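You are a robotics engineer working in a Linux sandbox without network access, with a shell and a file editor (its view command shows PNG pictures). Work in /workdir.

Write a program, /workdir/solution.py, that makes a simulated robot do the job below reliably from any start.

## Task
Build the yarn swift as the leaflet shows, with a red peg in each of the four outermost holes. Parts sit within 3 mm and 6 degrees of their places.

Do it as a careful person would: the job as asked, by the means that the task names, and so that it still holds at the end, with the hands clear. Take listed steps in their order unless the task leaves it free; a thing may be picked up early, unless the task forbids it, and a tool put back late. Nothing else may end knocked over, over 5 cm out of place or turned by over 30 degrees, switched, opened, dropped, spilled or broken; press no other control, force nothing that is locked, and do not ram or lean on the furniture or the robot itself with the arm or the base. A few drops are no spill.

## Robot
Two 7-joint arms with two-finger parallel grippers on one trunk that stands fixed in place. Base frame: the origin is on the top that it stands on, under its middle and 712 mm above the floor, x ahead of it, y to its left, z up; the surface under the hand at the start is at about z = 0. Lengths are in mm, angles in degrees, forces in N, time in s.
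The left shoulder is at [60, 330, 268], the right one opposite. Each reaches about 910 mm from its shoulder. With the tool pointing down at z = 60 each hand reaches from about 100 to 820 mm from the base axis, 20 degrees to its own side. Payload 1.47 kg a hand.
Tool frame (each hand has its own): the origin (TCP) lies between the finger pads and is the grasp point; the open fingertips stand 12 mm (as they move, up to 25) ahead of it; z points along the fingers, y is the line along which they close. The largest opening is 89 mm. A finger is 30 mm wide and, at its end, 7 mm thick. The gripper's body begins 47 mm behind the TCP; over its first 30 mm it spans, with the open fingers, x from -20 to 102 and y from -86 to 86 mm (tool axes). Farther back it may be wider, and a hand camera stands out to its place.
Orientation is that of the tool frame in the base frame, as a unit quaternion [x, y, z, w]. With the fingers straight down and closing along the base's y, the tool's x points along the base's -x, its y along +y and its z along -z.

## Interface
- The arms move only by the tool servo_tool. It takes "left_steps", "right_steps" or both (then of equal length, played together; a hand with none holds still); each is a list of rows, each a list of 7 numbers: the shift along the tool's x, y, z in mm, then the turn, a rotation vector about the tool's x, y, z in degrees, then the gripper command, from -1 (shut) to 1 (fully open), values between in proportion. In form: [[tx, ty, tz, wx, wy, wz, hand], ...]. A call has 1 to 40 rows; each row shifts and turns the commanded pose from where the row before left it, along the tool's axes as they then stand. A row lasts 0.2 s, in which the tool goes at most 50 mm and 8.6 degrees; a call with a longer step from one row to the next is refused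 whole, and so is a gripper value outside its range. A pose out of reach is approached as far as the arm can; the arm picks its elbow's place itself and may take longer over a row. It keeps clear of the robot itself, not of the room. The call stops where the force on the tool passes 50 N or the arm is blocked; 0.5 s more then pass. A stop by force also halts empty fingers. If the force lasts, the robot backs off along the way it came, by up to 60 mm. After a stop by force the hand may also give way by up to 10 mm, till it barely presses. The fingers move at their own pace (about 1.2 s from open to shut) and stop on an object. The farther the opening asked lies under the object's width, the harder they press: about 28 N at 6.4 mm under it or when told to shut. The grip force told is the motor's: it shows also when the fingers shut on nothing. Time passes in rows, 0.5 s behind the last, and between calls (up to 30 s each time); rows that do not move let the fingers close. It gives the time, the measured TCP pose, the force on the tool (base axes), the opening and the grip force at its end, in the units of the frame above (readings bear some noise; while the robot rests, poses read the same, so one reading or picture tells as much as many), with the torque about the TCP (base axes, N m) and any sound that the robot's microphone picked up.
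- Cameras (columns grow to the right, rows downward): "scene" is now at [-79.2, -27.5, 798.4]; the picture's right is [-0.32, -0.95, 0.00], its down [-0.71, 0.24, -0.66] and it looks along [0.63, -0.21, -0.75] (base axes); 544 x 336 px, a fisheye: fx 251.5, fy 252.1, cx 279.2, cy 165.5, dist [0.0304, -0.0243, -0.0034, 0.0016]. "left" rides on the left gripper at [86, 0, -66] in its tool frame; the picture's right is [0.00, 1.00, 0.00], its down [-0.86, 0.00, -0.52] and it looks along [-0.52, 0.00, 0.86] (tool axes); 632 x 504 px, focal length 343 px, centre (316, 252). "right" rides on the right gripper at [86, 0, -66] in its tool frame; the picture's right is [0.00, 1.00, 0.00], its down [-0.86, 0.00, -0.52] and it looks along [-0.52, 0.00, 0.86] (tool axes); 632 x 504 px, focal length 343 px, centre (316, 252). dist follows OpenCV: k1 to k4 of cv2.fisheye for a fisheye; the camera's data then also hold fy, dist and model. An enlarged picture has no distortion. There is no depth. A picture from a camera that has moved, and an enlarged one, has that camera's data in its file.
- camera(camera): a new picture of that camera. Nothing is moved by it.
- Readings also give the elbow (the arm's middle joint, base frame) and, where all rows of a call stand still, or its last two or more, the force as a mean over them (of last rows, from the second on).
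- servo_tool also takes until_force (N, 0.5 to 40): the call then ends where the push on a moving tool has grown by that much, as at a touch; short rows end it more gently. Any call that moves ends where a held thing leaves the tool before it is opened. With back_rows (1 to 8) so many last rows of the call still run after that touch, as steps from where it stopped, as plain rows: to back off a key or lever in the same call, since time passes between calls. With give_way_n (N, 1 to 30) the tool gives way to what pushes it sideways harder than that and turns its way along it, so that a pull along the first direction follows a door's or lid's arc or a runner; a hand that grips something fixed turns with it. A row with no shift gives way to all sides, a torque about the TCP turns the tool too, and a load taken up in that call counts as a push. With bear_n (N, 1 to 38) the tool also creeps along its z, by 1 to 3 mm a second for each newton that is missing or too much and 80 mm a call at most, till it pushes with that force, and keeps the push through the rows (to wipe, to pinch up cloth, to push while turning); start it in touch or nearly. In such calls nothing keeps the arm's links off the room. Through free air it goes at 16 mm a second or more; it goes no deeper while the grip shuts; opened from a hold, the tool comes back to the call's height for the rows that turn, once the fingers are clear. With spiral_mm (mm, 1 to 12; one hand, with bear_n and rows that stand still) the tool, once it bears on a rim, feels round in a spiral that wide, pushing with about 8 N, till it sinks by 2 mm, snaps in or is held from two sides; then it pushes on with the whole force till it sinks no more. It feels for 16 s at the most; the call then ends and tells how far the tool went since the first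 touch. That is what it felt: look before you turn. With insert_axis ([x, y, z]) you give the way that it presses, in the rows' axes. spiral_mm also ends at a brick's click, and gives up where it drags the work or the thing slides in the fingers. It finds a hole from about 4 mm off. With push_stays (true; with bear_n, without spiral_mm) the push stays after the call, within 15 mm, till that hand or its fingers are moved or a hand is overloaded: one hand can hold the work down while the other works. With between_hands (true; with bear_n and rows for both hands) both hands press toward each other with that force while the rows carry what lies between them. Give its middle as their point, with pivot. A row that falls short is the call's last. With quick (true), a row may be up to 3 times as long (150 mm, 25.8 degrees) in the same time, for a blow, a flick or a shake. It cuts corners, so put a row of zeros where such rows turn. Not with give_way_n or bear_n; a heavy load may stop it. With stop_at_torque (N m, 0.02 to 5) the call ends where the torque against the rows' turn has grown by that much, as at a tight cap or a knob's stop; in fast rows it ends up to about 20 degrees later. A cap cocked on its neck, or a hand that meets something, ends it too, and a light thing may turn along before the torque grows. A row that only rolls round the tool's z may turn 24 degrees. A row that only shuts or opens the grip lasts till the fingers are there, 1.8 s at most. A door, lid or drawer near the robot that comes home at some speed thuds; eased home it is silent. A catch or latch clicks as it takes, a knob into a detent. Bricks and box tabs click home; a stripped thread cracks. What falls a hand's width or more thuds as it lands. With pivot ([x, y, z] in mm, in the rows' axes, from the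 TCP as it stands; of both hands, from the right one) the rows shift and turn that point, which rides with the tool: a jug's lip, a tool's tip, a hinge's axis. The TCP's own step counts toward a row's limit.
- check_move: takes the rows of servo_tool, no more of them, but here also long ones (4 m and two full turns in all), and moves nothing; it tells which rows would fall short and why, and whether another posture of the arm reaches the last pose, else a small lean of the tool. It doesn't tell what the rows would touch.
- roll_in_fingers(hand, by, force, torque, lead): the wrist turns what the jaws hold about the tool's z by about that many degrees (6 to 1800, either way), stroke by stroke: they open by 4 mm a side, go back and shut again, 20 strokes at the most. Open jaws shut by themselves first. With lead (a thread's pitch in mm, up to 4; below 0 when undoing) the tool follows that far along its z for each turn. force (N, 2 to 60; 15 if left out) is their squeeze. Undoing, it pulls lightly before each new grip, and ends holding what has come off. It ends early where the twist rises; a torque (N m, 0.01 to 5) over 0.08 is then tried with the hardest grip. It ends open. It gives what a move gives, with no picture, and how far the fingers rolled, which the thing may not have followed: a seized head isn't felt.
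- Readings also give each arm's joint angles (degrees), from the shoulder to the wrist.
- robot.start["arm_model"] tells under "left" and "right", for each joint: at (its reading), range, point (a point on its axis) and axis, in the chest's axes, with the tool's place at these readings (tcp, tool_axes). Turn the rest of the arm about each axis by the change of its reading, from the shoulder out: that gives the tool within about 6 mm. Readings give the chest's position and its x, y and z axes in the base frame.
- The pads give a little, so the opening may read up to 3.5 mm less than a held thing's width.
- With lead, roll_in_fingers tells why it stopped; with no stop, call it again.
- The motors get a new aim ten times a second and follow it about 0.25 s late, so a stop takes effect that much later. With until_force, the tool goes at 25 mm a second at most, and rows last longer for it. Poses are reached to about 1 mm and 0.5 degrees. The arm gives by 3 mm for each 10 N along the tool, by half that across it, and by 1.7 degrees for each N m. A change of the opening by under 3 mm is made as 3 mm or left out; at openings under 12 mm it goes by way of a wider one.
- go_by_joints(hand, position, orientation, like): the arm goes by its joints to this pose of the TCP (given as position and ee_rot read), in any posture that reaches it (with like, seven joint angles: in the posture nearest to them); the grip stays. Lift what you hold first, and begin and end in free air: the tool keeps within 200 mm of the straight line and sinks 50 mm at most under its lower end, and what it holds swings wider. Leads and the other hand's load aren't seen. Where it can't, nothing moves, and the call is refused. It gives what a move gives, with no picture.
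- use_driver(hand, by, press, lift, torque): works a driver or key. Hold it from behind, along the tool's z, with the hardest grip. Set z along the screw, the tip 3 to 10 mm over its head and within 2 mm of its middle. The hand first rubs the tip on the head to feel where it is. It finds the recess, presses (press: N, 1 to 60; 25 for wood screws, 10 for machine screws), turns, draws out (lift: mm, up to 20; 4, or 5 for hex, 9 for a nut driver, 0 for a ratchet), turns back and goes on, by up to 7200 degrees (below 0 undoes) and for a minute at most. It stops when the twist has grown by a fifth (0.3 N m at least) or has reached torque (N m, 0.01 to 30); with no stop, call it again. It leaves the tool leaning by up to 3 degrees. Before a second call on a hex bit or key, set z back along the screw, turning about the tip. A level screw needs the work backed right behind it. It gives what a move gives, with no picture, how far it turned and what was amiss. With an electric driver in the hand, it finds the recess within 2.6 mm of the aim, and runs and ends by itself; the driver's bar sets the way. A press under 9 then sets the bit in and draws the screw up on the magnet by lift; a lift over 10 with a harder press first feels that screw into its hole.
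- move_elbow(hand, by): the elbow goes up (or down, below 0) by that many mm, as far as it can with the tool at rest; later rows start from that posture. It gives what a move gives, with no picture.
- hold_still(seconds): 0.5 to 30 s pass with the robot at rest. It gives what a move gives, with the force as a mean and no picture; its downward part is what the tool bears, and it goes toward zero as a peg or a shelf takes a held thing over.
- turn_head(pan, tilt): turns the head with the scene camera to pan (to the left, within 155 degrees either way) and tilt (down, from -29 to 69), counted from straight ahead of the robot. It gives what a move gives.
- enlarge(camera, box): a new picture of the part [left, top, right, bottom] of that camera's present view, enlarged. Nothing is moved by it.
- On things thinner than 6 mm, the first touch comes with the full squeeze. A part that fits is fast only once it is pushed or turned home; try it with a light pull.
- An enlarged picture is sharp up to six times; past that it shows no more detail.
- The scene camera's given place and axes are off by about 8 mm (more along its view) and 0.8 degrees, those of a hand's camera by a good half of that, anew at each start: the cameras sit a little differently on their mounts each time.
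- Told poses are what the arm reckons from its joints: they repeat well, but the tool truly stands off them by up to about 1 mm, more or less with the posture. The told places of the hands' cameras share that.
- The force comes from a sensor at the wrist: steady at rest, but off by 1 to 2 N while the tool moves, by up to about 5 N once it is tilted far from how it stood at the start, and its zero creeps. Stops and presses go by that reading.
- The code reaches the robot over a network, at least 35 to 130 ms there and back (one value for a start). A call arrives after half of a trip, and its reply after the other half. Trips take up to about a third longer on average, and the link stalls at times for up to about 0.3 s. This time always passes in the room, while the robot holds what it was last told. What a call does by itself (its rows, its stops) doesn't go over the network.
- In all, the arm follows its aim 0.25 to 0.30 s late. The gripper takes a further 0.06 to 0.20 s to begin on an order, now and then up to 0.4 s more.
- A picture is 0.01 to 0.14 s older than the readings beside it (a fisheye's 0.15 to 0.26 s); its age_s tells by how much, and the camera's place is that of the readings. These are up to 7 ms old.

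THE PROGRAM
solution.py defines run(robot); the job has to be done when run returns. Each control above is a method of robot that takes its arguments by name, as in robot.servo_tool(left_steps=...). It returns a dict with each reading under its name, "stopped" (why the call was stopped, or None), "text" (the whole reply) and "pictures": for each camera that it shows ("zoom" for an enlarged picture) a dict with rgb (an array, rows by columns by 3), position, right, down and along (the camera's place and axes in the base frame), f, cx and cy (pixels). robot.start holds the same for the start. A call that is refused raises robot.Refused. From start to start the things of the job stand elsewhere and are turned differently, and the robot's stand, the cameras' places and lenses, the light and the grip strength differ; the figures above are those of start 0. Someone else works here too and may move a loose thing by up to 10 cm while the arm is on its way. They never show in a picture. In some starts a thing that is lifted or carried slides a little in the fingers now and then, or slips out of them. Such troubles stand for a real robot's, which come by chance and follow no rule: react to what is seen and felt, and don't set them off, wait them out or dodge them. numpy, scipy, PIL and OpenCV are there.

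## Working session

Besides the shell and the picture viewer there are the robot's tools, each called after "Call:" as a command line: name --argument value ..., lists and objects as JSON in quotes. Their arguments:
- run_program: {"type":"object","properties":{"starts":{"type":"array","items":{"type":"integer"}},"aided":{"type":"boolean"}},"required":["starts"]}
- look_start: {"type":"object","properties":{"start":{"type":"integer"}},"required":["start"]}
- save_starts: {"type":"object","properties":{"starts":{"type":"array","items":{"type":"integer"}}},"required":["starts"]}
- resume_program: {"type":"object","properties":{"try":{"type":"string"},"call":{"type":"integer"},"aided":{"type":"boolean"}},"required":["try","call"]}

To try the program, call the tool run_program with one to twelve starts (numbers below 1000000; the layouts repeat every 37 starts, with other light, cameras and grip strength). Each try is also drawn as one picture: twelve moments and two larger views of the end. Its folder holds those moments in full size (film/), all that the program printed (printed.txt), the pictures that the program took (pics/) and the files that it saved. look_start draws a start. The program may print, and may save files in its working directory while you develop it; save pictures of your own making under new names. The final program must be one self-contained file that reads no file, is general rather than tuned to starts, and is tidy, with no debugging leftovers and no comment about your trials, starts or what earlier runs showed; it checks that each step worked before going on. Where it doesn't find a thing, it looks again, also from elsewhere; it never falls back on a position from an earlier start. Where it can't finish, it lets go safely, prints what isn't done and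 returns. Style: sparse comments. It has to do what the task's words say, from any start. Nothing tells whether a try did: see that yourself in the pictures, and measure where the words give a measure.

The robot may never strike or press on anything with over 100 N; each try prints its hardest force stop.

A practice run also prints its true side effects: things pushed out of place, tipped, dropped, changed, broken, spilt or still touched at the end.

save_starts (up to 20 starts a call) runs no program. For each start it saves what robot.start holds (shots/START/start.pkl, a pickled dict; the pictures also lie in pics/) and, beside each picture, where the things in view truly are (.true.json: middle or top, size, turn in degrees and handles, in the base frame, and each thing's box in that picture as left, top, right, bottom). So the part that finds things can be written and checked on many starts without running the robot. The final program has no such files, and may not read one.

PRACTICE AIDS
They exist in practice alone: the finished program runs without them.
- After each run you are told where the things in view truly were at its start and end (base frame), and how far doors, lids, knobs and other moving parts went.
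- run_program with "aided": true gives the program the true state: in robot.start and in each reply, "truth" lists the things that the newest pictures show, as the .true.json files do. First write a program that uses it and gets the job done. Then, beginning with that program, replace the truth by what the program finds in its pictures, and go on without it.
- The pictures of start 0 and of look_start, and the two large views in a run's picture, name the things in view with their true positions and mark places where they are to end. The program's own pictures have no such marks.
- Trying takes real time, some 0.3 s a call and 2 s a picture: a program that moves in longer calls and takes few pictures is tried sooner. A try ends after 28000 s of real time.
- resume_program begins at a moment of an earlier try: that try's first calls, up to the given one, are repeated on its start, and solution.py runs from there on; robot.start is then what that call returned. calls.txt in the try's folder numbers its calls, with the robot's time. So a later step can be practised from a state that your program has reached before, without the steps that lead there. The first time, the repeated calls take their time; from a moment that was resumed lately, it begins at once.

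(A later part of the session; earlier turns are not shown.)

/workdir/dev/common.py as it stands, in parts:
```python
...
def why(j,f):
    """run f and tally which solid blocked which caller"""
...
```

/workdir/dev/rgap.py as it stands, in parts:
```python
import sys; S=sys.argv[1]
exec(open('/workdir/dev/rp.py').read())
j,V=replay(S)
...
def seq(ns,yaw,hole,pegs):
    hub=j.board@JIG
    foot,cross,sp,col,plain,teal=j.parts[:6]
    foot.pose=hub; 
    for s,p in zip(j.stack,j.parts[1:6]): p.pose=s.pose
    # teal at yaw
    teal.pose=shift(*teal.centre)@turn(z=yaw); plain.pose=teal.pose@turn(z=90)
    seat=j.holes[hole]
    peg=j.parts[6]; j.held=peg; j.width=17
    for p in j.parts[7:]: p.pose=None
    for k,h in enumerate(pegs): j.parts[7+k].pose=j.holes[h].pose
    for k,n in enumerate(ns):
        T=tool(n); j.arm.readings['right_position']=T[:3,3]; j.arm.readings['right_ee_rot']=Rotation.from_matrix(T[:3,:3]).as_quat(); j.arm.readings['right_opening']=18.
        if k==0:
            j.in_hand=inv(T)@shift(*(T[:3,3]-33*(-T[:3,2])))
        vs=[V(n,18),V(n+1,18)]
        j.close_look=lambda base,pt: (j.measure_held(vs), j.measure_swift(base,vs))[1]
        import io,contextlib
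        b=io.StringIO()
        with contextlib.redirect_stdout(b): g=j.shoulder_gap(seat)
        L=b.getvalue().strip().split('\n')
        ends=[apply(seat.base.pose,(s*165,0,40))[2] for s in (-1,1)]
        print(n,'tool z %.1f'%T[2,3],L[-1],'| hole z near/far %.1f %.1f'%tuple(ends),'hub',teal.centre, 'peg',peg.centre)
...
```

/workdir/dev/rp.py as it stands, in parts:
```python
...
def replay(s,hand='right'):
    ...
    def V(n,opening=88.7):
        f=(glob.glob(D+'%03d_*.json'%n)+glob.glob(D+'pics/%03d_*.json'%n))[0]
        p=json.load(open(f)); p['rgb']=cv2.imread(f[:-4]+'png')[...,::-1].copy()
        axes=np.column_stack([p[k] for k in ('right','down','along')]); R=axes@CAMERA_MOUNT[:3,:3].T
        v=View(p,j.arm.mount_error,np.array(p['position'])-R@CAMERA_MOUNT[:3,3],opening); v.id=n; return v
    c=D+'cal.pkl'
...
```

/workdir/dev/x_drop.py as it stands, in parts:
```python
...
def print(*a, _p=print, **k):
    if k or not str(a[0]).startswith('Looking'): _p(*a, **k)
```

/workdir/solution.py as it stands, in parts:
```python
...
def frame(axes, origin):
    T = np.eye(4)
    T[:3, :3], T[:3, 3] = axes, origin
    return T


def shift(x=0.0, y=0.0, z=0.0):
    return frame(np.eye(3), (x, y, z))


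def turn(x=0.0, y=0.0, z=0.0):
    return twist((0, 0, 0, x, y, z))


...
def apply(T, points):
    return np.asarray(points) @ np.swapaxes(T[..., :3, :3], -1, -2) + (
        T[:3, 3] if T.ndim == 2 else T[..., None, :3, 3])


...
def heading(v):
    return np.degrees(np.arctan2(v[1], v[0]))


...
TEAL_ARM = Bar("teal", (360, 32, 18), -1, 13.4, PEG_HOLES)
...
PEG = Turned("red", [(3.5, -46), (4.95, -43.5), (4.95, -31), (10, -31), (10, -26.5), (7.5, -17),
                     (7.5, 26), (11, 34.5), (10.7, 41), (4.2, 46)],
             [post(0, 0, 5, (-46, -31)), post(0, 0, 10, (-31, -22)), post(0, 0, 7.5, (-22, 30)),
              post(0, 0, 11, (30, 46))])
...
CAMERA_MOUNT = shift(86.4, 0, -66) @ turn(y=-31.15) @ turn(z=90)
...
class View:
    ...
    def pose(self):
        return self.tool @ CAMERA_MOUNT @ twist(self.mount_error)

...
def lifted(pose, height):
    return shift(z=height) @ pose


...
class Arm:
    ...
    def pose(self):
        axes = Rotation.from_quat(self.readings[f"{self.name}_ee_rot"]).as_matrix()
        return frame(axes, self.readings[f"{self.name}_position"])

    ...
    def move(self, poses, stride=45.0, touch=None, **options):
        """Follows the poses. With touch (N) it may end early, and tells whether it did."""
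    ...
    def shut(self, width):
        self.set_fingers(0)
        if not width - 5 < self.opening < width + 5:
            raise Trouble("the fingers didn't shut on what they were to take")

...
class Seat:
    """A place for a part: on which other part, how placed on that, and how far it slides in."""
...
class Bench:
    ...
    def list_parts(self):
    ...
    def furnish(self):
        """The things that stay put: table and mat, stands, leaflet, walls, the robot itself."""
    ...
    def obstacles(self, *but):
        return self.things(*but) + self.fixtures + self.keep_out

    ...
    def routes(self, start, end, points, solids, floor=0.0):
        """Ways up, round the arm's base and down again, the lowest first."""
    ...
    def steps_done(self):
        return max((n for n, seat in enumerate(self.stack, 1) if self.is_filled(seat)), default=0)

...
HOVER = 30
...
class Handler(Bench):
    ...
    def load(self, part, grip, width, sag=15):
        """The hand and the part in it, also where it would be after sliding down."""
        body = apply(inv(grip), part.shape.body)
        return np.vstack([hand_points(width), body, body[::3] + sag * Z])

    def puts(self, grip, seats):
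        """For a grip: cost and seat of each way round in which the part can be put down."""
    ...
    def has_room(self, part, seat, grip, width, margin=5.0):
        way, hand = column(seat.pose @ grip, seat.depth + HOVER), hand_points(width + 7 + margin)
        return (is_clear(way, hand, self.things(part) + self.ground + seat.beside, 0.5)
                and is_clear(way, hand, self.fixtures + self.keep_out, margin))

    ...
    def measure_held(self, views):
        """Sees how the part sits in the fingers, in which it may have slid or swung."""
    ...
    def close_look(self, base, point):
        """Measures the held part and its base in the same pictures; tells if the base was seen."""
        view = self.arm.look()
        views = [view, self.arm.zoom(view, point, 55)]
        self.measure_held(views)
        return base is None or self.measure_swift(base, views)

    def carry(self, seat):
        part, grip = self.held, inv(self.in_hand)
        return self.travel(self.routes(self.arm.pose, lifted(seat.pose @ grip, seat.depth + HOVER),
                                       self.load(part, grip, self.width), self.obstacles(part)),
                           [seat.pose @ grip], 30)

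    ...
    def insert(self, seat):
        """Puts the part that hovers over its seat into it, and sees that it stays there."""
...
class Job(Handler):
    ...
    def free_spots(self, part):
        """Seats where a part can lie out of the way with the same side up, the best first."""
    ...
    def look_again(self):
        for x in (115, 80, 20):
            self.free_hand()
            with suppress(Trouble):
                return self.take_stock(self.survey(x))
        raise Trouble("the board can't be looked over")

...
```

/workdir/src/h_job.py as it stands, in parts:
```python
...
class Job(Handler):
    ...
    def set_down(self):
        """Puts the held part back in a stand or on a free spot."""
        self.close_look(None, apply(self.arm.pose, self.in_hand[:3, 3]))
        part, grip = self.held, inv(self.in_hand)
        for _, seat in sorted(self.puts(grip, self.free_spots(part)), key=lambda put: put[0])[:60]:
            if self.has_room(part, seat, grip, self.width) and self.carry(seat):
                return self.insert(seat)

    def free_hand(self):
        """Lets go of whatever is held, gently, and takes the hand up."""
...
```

```bash
cd /workdir; sed -n 1003,1016p solution.py; cat > /tmp/d220.py <<'E'
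exec(open('/workdir/dev/rp.py').read())
j,V=replay('107_220')
print([p.name for p in j.parts])
for seat,part in zip(j.stack[:4],j.parts[1:5]): part.pose=seat.pose
for p,s in zip([p for p in j.parts if p.shape is PEG],j.stands): p.pose=s.pose
teal=[p for p in j.parts if p.shape is TEAL_ARM][0]
def tcp(n):
    p=json.load(open('/workdir/keep/107_220/pics/%03d_right.json'%n))
    axes=np.column_stack([p[k] for k in ('right','down','along')]); R=axes@CAMERA_MOUNT[:3,:3].T
    return frame(R,np.array(p['position'])-R@CAMERA_MOUNT[:3,3])
T=tcp(207)
j.arm.readings['right_position']=T[:3,3]; j.arm.readings['right_ee_rot']=Rotation.from_matrix(T[:3,:3]).as_quat(); j.arm.readings['right_opening']=31.7
j.held=teal; j.width=31.7
j.in_hand=inv(tcp(202))@shift(148.5,-570,57)@turn(z=94)@turn(y=-3.5); teal.pose=T@j.in_hand
j.measure_held([V(207,31.7),V(208,31.7)]); print(teal.pose.round(2), j.in_hand.round(2), j.steps_done())
grip=inv(j.in_hand)
spots=j.free_spots(teal); print(len(spots),[ (s.pose[:2,3].round().tolist(),round(heading(s.pose[:2,0]))) for s in spots])
P=sorted(j.puts(grip,spots),key=lambda p:p[0]); print(len(P))
print(why(j,lambda:[j.has_room(teal,s,grip,31.7) for _,s in P]))
print(why(j,lambda:[next(j.routes(j.arm.pose,lifted(s.pose@grip,s.depth+HOVER),j.load(teal,grip,31.7),j.obstacles(teal)),None) is not None for _,s in P]))
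E
python /tmp/d220.py
```

```text
    def list_parts(self):
        self.foot = foot = Part("bottom foot", BOTTOM_FOOT, self.board @ JIG)
        self.spindle = Part("spindle", SPINDLE, self.board @ SPINDLE_STAND)
        plain, teal = Part("plain arm", PLAIN_ARM), Part("teal arm", TEAL_ARM)
        self.parts = [foot, Part("cross foot", CROSS_FOOT), self.spindle, Part("collar", COLLAR),
                      plain, teal] + [Part("peg", PEG, self.board @ at) for at in PEG_STANDS]
        self.stack = [Seat(CROSS_FOOT, foot, turn(z=90), 24),
                      Seat(SPINDLE, foot, shift(z=36), 20),
                      Seat(COLLAR, foot, shift(z=23), 68),
                      Seat(PLAIN_ARM, foot, shift(z=ARM_HEIGHT) @ turn(z=45), 46),
                      Seat(TEAL_ARM, plain, turn(z=90), 46)]
        self.holes = [Seat(PEG, bar, shift(side * PEG_HOLES[-1], 0, 40), 15)
                      for bar in (plain, teal) for side in (-1, 1)]

['bottom foot', 'cross foot', 'spindle', 'collar', 'plain arm', 'teal arm', 'peg', 'peg', 'peg', 'peg']
locate teal arm [207, 208] 1 0.98 [ 0.2  -0.99 -1.18  4.93 -4.72  0.33] 
[[  -0.71    0.71   -0.01  284.13]
 [  -0.71   -0.71   -0.01 -347.48]
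 [  -0.01   -0.      1.    137.21]
 [   0.      0.      0.      1.  ]] [[ -1.     0.    -0.06 -38.24]
 [  0.     1.     0.     0.39]
 [  0.06  -0.    -1.     7.02]
 [  0.     0.     0.     1.  ]] 4
16 [([287.0, 66.0], 0), ([287.0, 66.0], 180), ([286.0, -766.0], 0), ([286.0, -766.0], 180), ([353.0, 66.0], 0), ([353.0, 66.0], 180), ([220.0, -766.0], 0), ([220.0, -766.0], 180), ([352.0, -766.0], 0), ([352.0, -766.0], 180), ([154.0, -766.0], 0), ([154.0, -766.0], 180), ([353.0, 92.0], 150), ([353.0, 92.0], -30), ([352.0, -792.0], 30), ([352.0, -792.0], -150)]
32
    32 has_room 1418 [   0.    0. -100.] [1500. 1500.  100.]
    0.0s
[False, False, False, False, False, False, False, False, False, False, False, False, False, False, False, False, False, False, False, False, False, False, False, False, False, False, False, False, False, False, False, False]
    1398 is_clear 699 [ 502. -350.  159.] [  8. 213. 122.]
    776 routes 1097 [ 502. -350.  159.] [  8. 213. 122.]
    400 is_clear 699 [560. -25. 521.] [202.  90. 258.]
    152 is_clear 699 [  60. -330.  165.] [ 47.  47. 165.]
    152 routes 1097 [560. -25. 521.] [202.  90. 258.]
    120 routes 1091 [560. -25. 521.] [202.  90. 258.]
    4.3s
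[False, False, True, True, True, False, True, False, True, True, True, True, True, True, False, True, True, False, True, True, True, True, True, False, True, False, False, False, True, True, True, True]
```

```bash
cd /workdir; grep -n "def set_down" -A 10 src/*.py; cat build.py | head -50; ls dev/x_*.py; cat dev/x_drop.py | head -40
```

```text
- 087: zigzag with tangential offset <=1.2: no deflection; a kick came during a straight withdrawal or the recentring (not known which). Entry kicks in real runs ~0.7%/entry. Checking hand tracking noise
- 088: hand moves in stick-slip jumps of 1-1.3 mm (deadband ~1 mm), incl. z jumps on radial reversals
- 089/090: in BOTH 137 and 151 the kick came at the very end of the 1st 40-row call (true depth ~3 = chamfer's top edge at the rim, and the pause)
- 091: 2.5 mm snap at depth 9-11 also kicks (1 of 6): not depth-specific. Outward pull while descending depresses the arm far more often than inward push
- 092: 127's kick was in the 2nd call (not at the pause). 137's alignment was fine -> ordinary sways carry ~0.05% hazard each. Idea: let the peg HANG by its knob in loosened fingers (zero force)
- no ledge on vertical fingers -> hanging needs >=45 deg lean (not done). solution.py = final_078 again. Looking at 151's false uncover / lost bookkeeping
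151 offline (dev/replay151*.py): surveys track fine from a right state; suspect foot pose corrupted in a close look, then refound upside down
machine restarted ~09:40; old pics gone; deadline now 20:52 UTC
src/h_job.py:127:    def set_down(self):
src/h_job.py-128-        """Puts the held part back in a stand or on a free spot."""
src/h_job.py-129-        self.close_look(None, apply(self.arm.pose, self.in_hand[:3, 3]))
src/h_job.py-130-        part, grip = self.held, inv(self.in_hand)
src/h_job.py-131-        for _, seat in sorted(self.puts(grip, self.free_spots(part)), key=lambda put: put[0])[:60]:
src/h_job.py-132-            if self.has_room(part, seat, grip, self.width) and self.carry(seat):
src/h_job.py-133-                return self.insert(seat)
src/h_job.py-134-
src/h_job.py-135-    def free_hand(self):
src/h_job.py-136-        """Lets go of whatever is held, gently, and takes the hand up."""
src/h_job.py-137-        arm = self.arm
import glob,sys,os
src=''.join(open(f).read() for f in sorted(glob.glob('/workdir/src/[a-z]_*.py')))
if 'final' in sys.argv:
    src=''.join(l for l in src.splitlines(True) if not l.rstrip().endswith('#D'))
else:
    for a in sys.argv[1:]: src+=open(a).read()
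    src+=open('/workdir/dev/recorder.py').read()
compile(src,'solution.py','exec')
open('/workdir/solution.py','w').write(src); print(len(src.splitlines()),'lines')
dev/x_collar.py
dev/x_cycle.py
dev/x_drop.py
dev/x_first.py
dev/x_flip.py
dev/x_foot.py
dev/x_groove.py
dev/x_hand.py
dev/x_joint.py
dev/x_k.py
dev/x_leaf.py
dev/x_low.py
dev/x_over.py
dev/x_rub.py
dev/x_snap.py
dev/x_tilt.py
dev/x_under.py
dev/x_zz.py

# practice only: lets go of parts on the way, to exercise the recovery
_move = Arm.move
_D = dict(rng=None, seen={})
def _drop_move(self, poses, stride=45.0, touch=None):
    j = _S['job']
    if j.held is not None and self is j.arm and stride == 30 and id(j.held) not in _D['seen']:
        if _D['rng'] is None: _D['rng'] = np.random.default_rng(int(abs(self.mount_error[0]) * 1e6))
        _D['seen'][id(j.held)] = 1
        if _D['rng'].random() < 0.55:
            k = int(_D['rng'].integers(1, len(poses)))
            _move(self, poses[:k], 15)
            self.grip_command = float((self.opening + 14) / 44.5 - 1)
            with suppress(Trouble): _move(self, poses[k:k + 1], stride)
            self.set_fingers(0)
            note('DROP', j.held.name, self.pose[:3, 3])
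            raise Trouble('test drop')
    return _move(self, poses, stride, touch)
Arm.move = _drop_move
def print(*a, _p=print, **k):
    if k or not str(a[0]).startswith('Looking'): _p(*a, **k)
```

```bash
cd /workdir; sed -n 969,1002p solution.py; sed -n 875,893p solution.py; cat dev/recorder.py | head -70; python - <<'E'
import re
f='/workdir/src/h_job.py'; s=open(f).read()
old=s[s.index('    def set_down(self):'):s.index('    def free_hand(self):')]
new='''    def set_down(self):
        """Puts the held part in a stand or on a free spot; failing that, brings it over one."""
        self.close_look(None, apply(self.arm.pose, self.in_hand[:3, 3]))
        part, grip = self.held, inv(self.in_hand)
        puts = sorted(self.puts(grip, self.free_spots(part)), key=lambda put: put[0])[:60]
        for _, seat in puts:
            if self.has_room(part, seat, grip, self.width) and self.carry(seat):
                return self.insert(seat)
        for _, seat in puts:
            above = Seat(part.shape, None, lifted(seat.pose, 15))
            if self.has_room(part, above, grip, self.width) and self.carry(above):
                return None

'''
open(f,'w').write(s.replace(old,new))
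E
```

```text
class Bench:
    """What is known of the things on the table, and the means to look at them and move there."""

    def __init__(self, robot):
        self.robot, self.arm, self.held = robot, None, None
        self.parts, self.stack, self.holes = [], [], []
        self.helping = []  # the other hand's solids, while it is over the mat
        self.false_finds, self.hunted_in_vain = [], []
        self.setbacks = self.undoings = self.reversals = 0

    def start(self):
        readings = dict(self.robot.start)
        arms = [Arm(self.robot, name, readings) for name in ("left", "right")]
        patch = mat_from_head(self.robot)
        side = np.sign(patch[:, 1].mean())
        self.arm, self.idle = arms if side > 0 else arms[::-1]
        inner_end = side * np.percentile(side * patch[:, 1], 0.5)
        self.board = shift(np.percentile(patch[:, 0], 99) - 138, inner_end + side * 380)
        self.park_idle_arm(-side)
        self.furnish()
        self.arm.move([lifted(self.arm.pose, max(0, 330 - self.arm.pose[2, 3]))])
        for _ in range(3):
            views = self.survey()
            self.board, share = mat_in_views(views)
            self.furnish()
            if share > 0.65 and self.calibrate(views):
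                break
        else:
            raise Trouble("the board could not be measured")
        tones = np.vstack([view.tones[is_green(view.tones)] for view in views])
        self.tint = np.median(tones, 0)
        self.list_parts()
        self.take_stock(views)

class Seat:
    """A place for a part: on which other part, how placed on that, and how far it slides in."""

    def __init__(self, shape, base, offset, depth=0, beside=()):
        self.shape, self.base, self.offset, self.depth = shape, base, offset, depth
        self.beside = list(beside)

    def turned(self, symmetry):
        return Seat(self.shape, self.base, self.offset @ symmetry, self.depth, self.beside)

    @property
    def pose(self):
        if self.base is None:
            return self.offset
        if self.base.pose is None:
            return None
        pose = level(self.base.pose) @ self.offset
        return lifted(pose, (self.base.pose @ self.offset - pose)[2, 3])



# ================================================================ development only
import pickle, time, traceback
np.set_printoptions(precision=1, suppress=True, linewidth=200)
_LOG = open('log.txt', 'w')
_REC = open('views.pkl', 'wb')
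_S = dict(truth={}, n=0, job=None, calls=0, t=0)
_NAMES = {'cross foot': 'swift cross foot', 'collar': 'swift collar', 'plain arm': 'plain swift arm', 'teal arm': 'teal swift arm',
          'peg': 'swift peg', 'spindle': 'swift spindle', 'bottom foot': 'swift bottom foot'}
def note(*a):
    print('[%d %.0f]' % (_S['calls'], _S['t']), *a, file=_LOG, flush=True)
def moved(a, b):
    return np.r_[b[:3, 3] - a[:3, 3], untwist(b @ inv(a))[3:]]
def truth(part, pose):
    c = [t for t in _S['truth'] or [] if t['name'] == _NAMES[part.name]]
    if not c or pose is None: return ''
    t = min(c, key=lambda t: norm(pose[:3, 3] - t['centre']))
    return 'T %s %s/%s e%s' % (t['centre'], t['yaw'], t['tilt'], np.round(pose[:3, 3] - t['centre'], 1))
class _Robot:
    def __init__(s, r): s._r = r; s.start = r.start; s.Refused = r.Refused
    def __getattr__(s, name):
        f = getattr(s._r, name)
        def call(**kw):
            _S['calls'] += 1
            r = f(**kw)
            _S['t'] = r.get('t', _S['t'])
            if name == 'camera': _S['truth'] = r.get('truth')
            if name == 'check_move':
                if 'fall short' in r['text']: note('   .check', r['text'][:150])
            elif r.get('stopped') or r.get('heard') or 'out of reach' in r['text'] and name != 'move_elbow':
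                h = _S['job'].arm.name if _S['job'].arm else 'right'
                note('   .%s' % name, r.get('stopped'), r.get('heard', ''), 'OUT OF REACH' * ('out of reach' in r['text']), r.get(h + '_position'), r.get(h + '_contact_force'), r.get(h + '_opening'))
            return r
        return call
_view = Arm.view
def _rec_view(self, picture):
    v = _view(self, picture); v.id = _S['n']; _S['n'] += 1
    j = _S['job']
    pickle.dump(dict(id=v.id, png=cv2.imencode('.png', v.rgb, [cv2.IMWRITE_PNG_COMPRESSION, 1])[1], pic={k: x for k, x in picture.items() if k != 'rgb'},
                     tool=self.pose, opening=self.opening, mount=self.mount_error.copy(), truth=_S['truth'], tint=getattr(j, 'tint', None), board=j.board,
                     parts=[(p.name, p.pose) for p in j.parts], held=j.parts.index(j.held) if j.held else None, in_hand=getattr(j, 'in_hand', None), arm=self.name,
                     readings={k: x for k, x in self.readings.items() if k not in ('pictures', 'truth', 'text')}), _REC)
    _REC.flush()
    return v
Arm.view = _rec_view
_init = Job.__init__
def _job_init(self, robot):
    _init(self, robot); _S['job'] = self
Job.__init__ = _job_init
_run = run
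def run(robot):
    t0, c0 = time.time(), time.process_time()
    try:
        _run(_Robot(robot))
    except Exception:
        note('CRASH', traceback.format_exc()); print('CRASH', traceback.format_exc()[-200:])
    note('real %.0f cpu %.0f pictures %d' % (time.time() - t0, time.process_time() - c0, _S['n']))
```

```bash
cd /workdir; python - <<'E'
import pickle,numpy as np
b,m,t=pickle.load(open('/workdir/keep/107_220/cal.pkl','rb'))
open('/workdir/dev/x_220.py','w').write(f'''
def _start(self):
    readings = dict(self.robot.start)
    self.idle, self.arm = [Arm(self.robot, name, readings) for name in ("left", "right")]
    self.board = np.array({b.tolist()}); self.arm.mount_error[:] = {np.array(m).tolist()}; self.tint = np.array({t.tolist()})
    self.furnish(); self.list_parts()
    self.robot.camera(camera="scene")
    self.arm.shut(32)
    for seat, part in zip(self.stack[:4], self.parts[1:5]): part.pose = seat.pose
    teal = self.parts[5]; teal.pose = shift(148.7, -568.5, 15) @ turn(z=94.3)
    self.held, self.width, self.in_hand = teal, self.arm.opening, inv(self.arm.pose) @ teal.pose
    self.arm.move([lifted(self.arm.pose, 30)], stride=10)
    self.close_look(None, apply(self.arm.pose, self.in_hand[:3, 3]))
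    seat = min(self.puts(inv(self.in_hand), self.stack[4:]), key=lambda p: p[0])[1]
    print('carry', self.carry(seat))
    try:
        self.insert(seat)
    except Trouble as trouble:
        print('trouble', trouble)
        self.look_again()
        print('teal now', None if teal.pose is None else teal.pose.round(2).tolist())
Job.start = _start
_open = Job.open_seats
Job.open_seats = lambda self: [] if self.steps_done() >= 5 else _open(self)
''')
E
python build.py dev/x_220.py
```

```text
2158 lines
```

Call:
resume_program --try "107_start220" --call 174 --aided true

```text
start 220: the program ran to its end; ended at 329 s after 74 calls; force stops 0; side effects: none; picture: runs/112_start220/film.png
truly, at the start (base frame, mm): swift cross foot middle [334.0, -32.0, 18.0], turned -95.0 degrees; swift collar middle [370.0, -286.0, 17.0], turned -57.0 degrees; plain swift arm middle [169.0, -94.0, 15.0], turned -102.0 degrees; teal swift arm middle [149.0, -569.0, 15.0], turned -86.0 degrees; swift peg middle [255.0, -580.0, 53.0], turned -90.0 degrees; swift peg middle [255.0, -665.0, 53.0], turned -90.0 degrees; swift peg middle [345.0, -580.0, 53.0], turned -90.0 degrees; swift peg middle [345.0, -665.0, 53.0], turned -90.0 degrees; felt pen middle [612.0, -124.0, 298.0], turned 56.0 degrees; jute pouch middle [635.0, -93.0, 310.0], turned -90.0 degrees; felt pen middle [629.0, -113.0, 295.0], turned -165.0 degrees; sealed crayon case middle [625.0, 137.0, 422.0], turned -90.0 degrees; twine roll middle [624.0, -333.0, 246.0], turned -90.0 degrees; twine roll middle [624.0, -333.0, 322.0], turned -90.0 degrees; yarn swift leaflet middle [510.0, -350.0, 133.0], turned -90.0 degrees; twine roll middle [624.0, -397.0, 246.0], turned -90.0 degrees
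truly, at the end (base frame, mm): swift cross foot middle [294.0, -349.0, 18.0], turned -179.0 degrees; swift spindle middle [294.0, -348.0, 54.0], turned -146.0 degrees; swift collar middle [294.0, -348.0, 41.0], turned -46.0 degrees; plain swift arm middle [294.0, -348.0, 61.0], turned 136.0 degrees; teal swift arm middle [294.0, -348.0, 61.0], turned 46.0 degrees; swift peg middle [268.0, -579.0, 53.0], turned -91.0 degrees; swift peg middle [269.0, -664.0, 53.0], turned -90.0 degrees; swift peg middle [357.0, -577.0, 53.0], turned -90.0 degrees; swift peg middle [359.0, -662.0, 53.0], turned -88.0 degrees; paper towel roll middle [590.0, 433.0, 302.0], turned 90.0 degrees; jute pouch middle [635.0, -93.0, 310.0], turned -90.0 degrees; sealed crayon case middle [625.0, 137.0, 422.0], turned -90.0 degrees; left socket flap middle [578.0, 400.0, 4.0], turned to -0.0 degrees (shut 0.0, open 95.0); twine roll middle [624.0, -333.0, 322.0], turned -90.0 degrees; twine roll middle [624.0, -333.0, 246.0], turned -90.0 degrees; yarn swift leaflet middle [513.0, -348.0, 133.0], turned -89.0 degrees
truly, parts that move: left socket flap turns from 0 (shut) to 95 (open) degrees: -0 at the start, -0 to -0 on the way, -0 at the end
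carry True
trouble the swift isn't as it was seen
teal now [[1.0, 0.01, -0.0, 288.13], [-0.01, 1.0, -0.01, 65.1], [0.0, 0.01, 1.0, 9.47], [0.0, 0.0, 0.0, 1.0]]
Not done: peg, peg, peg, peg.
```

```bash
cd /workdir; grep -v "locate\|   .check" runs/112_start220/log.txt | head -50 | cut -c1-200
```

```text
[9 239] swift bottom foot 2 0.38 [ 0.7  1.  -0.2  0.   0.   0. ] T [293.0, -349.0, 18.0] -89.0/0 e[-7.9  0.3 -0.2]
[9 239] swift plain arm 1 0.17 [-3.1 -3.1  0.1  0.6  0.1  0.3] T [296.0, -348.0, 61.0] 136.0/0 e[-14.7  -4.8   0.1]
[14 250]    .servo_tool stopped in row 11 (right hand): the force on the tool changed by as much as was asked; the commanded pose now lies on the row's line, as far along as the tool got   [326.8, 65.
[30 267] board 0.84 [8.5 0.  0.  0.  0.  1. ]
[30 267] MISS teal arm [6, 7, 8, 9] 1 0.11 [ 5.1 -0.4 -0.5  0.2  0.2  0.2] T [288.0, 66.0, 9.0] 0.0/0 e[   8.4 -414.5  127.4]
[30 267] MISS teal arm [6, 7, 8, 9] 1 0.12 [ 3.2  2.6 -1.4  0.3 -0.3 -1.6] T [288.0, 66.0, 9.0] 0.0/0 e[  10.9 -412.    50.7]
[30 267] find teal arm 8 0.94 T [288.0, 66.0, 9.0] 0.0/0 e[ 0.1 -0.9  0.5]
[30 267] ===== teal arm
[31 267] plan teal arm 1.4 0.0 24 [ 0.  0. 30.] [ 64.4 438.1  27.5 -64.9   0.1  -0.5] [-12.6 213.5  79.2  58.2  -0.   -0. ] z 167
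[41 290] shut 32.0 32.0 [-1.  -0.1 -0.3 -0.2 -0.1  0. ]
[48 298] swift bottom foot 2 0.91 [ 0.6  0.4 -0.2  0.   0.  -0. ] T [293.0, -349.0, 18.0] -89.0/0 e[ 0.4 -0.  -0.2]
[48 298] swift plain arm 1 0.97 [-0.3 -0.2 -0.3  0.4 -0.5  0. ] T [296.0, -348.0, 61.0] 136.0/0 e[ 0.1 -0.3 -0.4]
[48 298] align [  3.2   0.8 -26.2] 0.4
[51 301] swift bottom foot 2 0.91 [ 0.3  0.1  0.3  0.  -0.  -0. ] T [293.0, -349.0, 18.0] -89.0/0 e[0.6 0.1 0. ]
[51 301] swift plain arm 1 0.98 [-0.1  0.  -0.2 -0.2  0.1  0. ] T [296.0, -348.0, 61.0] 136.0/0 e[ 0.2 -0.2 -0.3]
[51 301] align [-0.2  0.2 -0.5] 0.3
[54 308] swift bottom foot 2 0.91 [-0.1  0.  -0.1 -0.   0.  -0. ] T [293.0, -349.0, 18.0] -89.0/0 e[ 0.5  0.1 -0.1]
[54 308] swift plain arm 1 0.87 [-2.  -0.7 -0.5 -0.5  0.4 -0. ] T [294.0, -348.0, 61.0] 136.0/0 e[ 0.1 -0.9 -0.9]
[54 308] lowered False [0.2 0.  0.8] [-0.2  0.1  0.5  0.3 -0.2  0. ]
[54 308] straighten [-0.3  0.   0. ] 0.05
[58 311] swift bottom foot 2 0.94 [-0.2 -0.2 -0.1 -0.   0.   0. ] T [293.0, -349.0, 18.0] -89.0/0 e[ 0.3 -0.1 -0.1]
[58 311] swift plain arm 2 0.95 [ 0.3  0.2  0.4  0.   0.1 -0.1] T [294.0, -348.0, 61.0] 136.0/0 e[ 0.2 -0.8 -0.6]
[58 311] swift teal arm 1 0.97 [-0. -0.  0. -0. -0.  0.] T [294.0, -348.0, 61.0] 46.0/0 e[-0.1 -0.9 -0.1]
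[58 311] swift plain arm 1 0.95 [-0.1  0.1  0.1  0.3 -0.2 -0. ] T [294.0, -348.0, 61.0] 136.0/0 e[ 0.1 -0.7 -0.5]
[74 329] board 0.86 [0.1 0.1 0.  0.  0.  0. ]
[74 329] real 121 cpu 12 pictures 28
```

View /workdir/runs/112_start220/film.png

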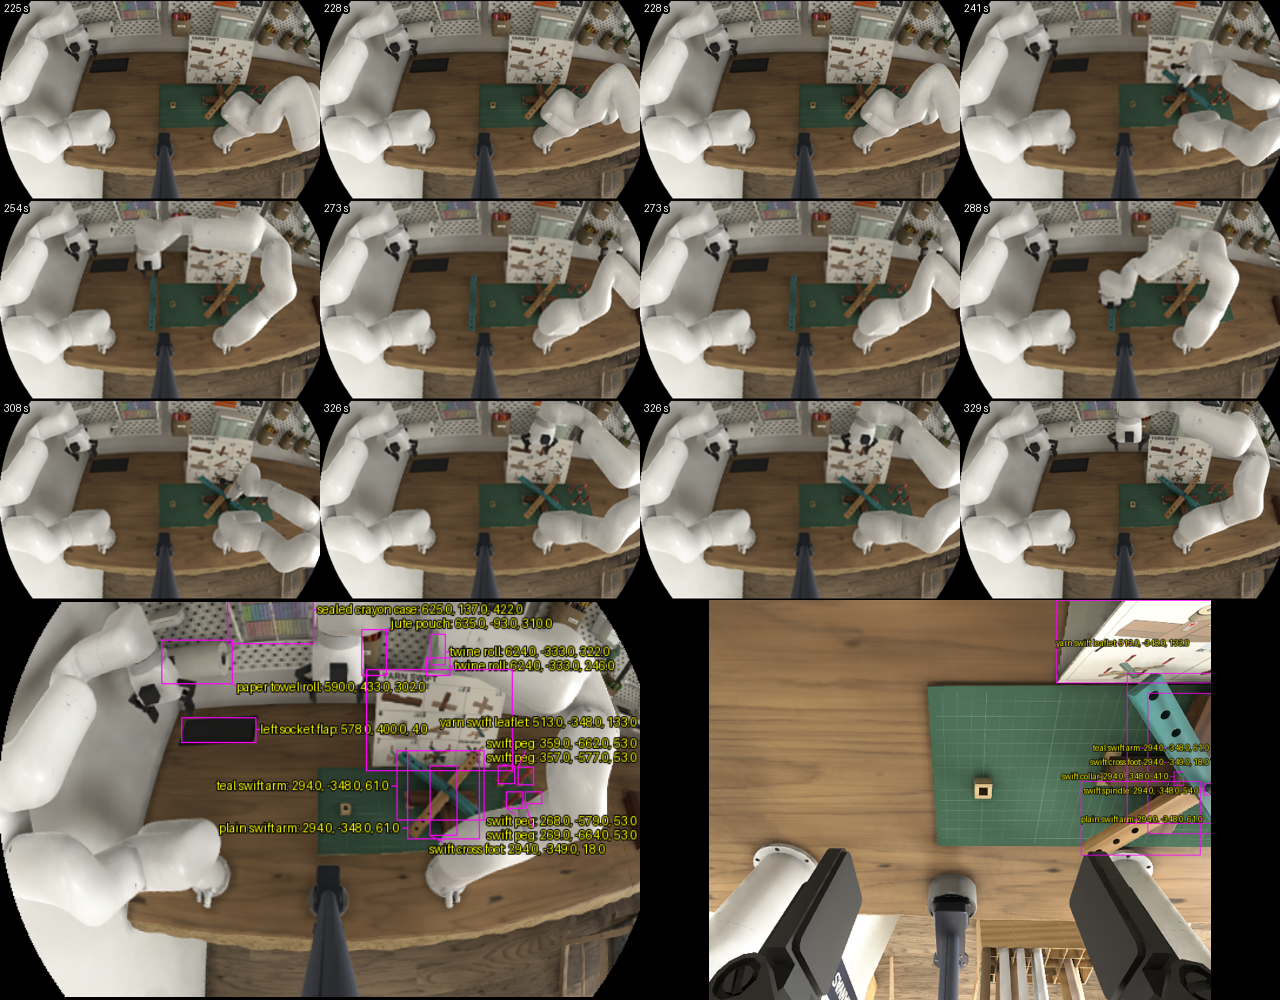

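```bash
cd /workdir; python build.py final; cp solution.py dev/final_113.py; rm -rf src_bak23; cp -r src src_bak23; diff dev/final_107.py solution.py; grep -n "#D\|note(\|open(\|truth" solution.py
```

```text
2053 lines
1978c1978
<         """Puts the held part back in a stand or on a free spot."""
---
>         """Puts the held part in a stand or on a free spot; failing that, brings it over one."""
1981c1981,1982
<         for _, seat in sorted(self.puts(grip, self.free_spots(part)), key=lambda put: put[0])[:60]:
---
>         puts = sorted(self.puts(grip, self.free_spots(part)), key=lambda put: put[0])[:60]
>         for _, seat in puts:
1983a1985,1988
>         for _, seat in puts:
>             above = Seat(part.shape, None, lifted(seat.pose, 15))
>             if self.has_room(part, above, grip, self.width) and self.carry(above):
>                 return None
```

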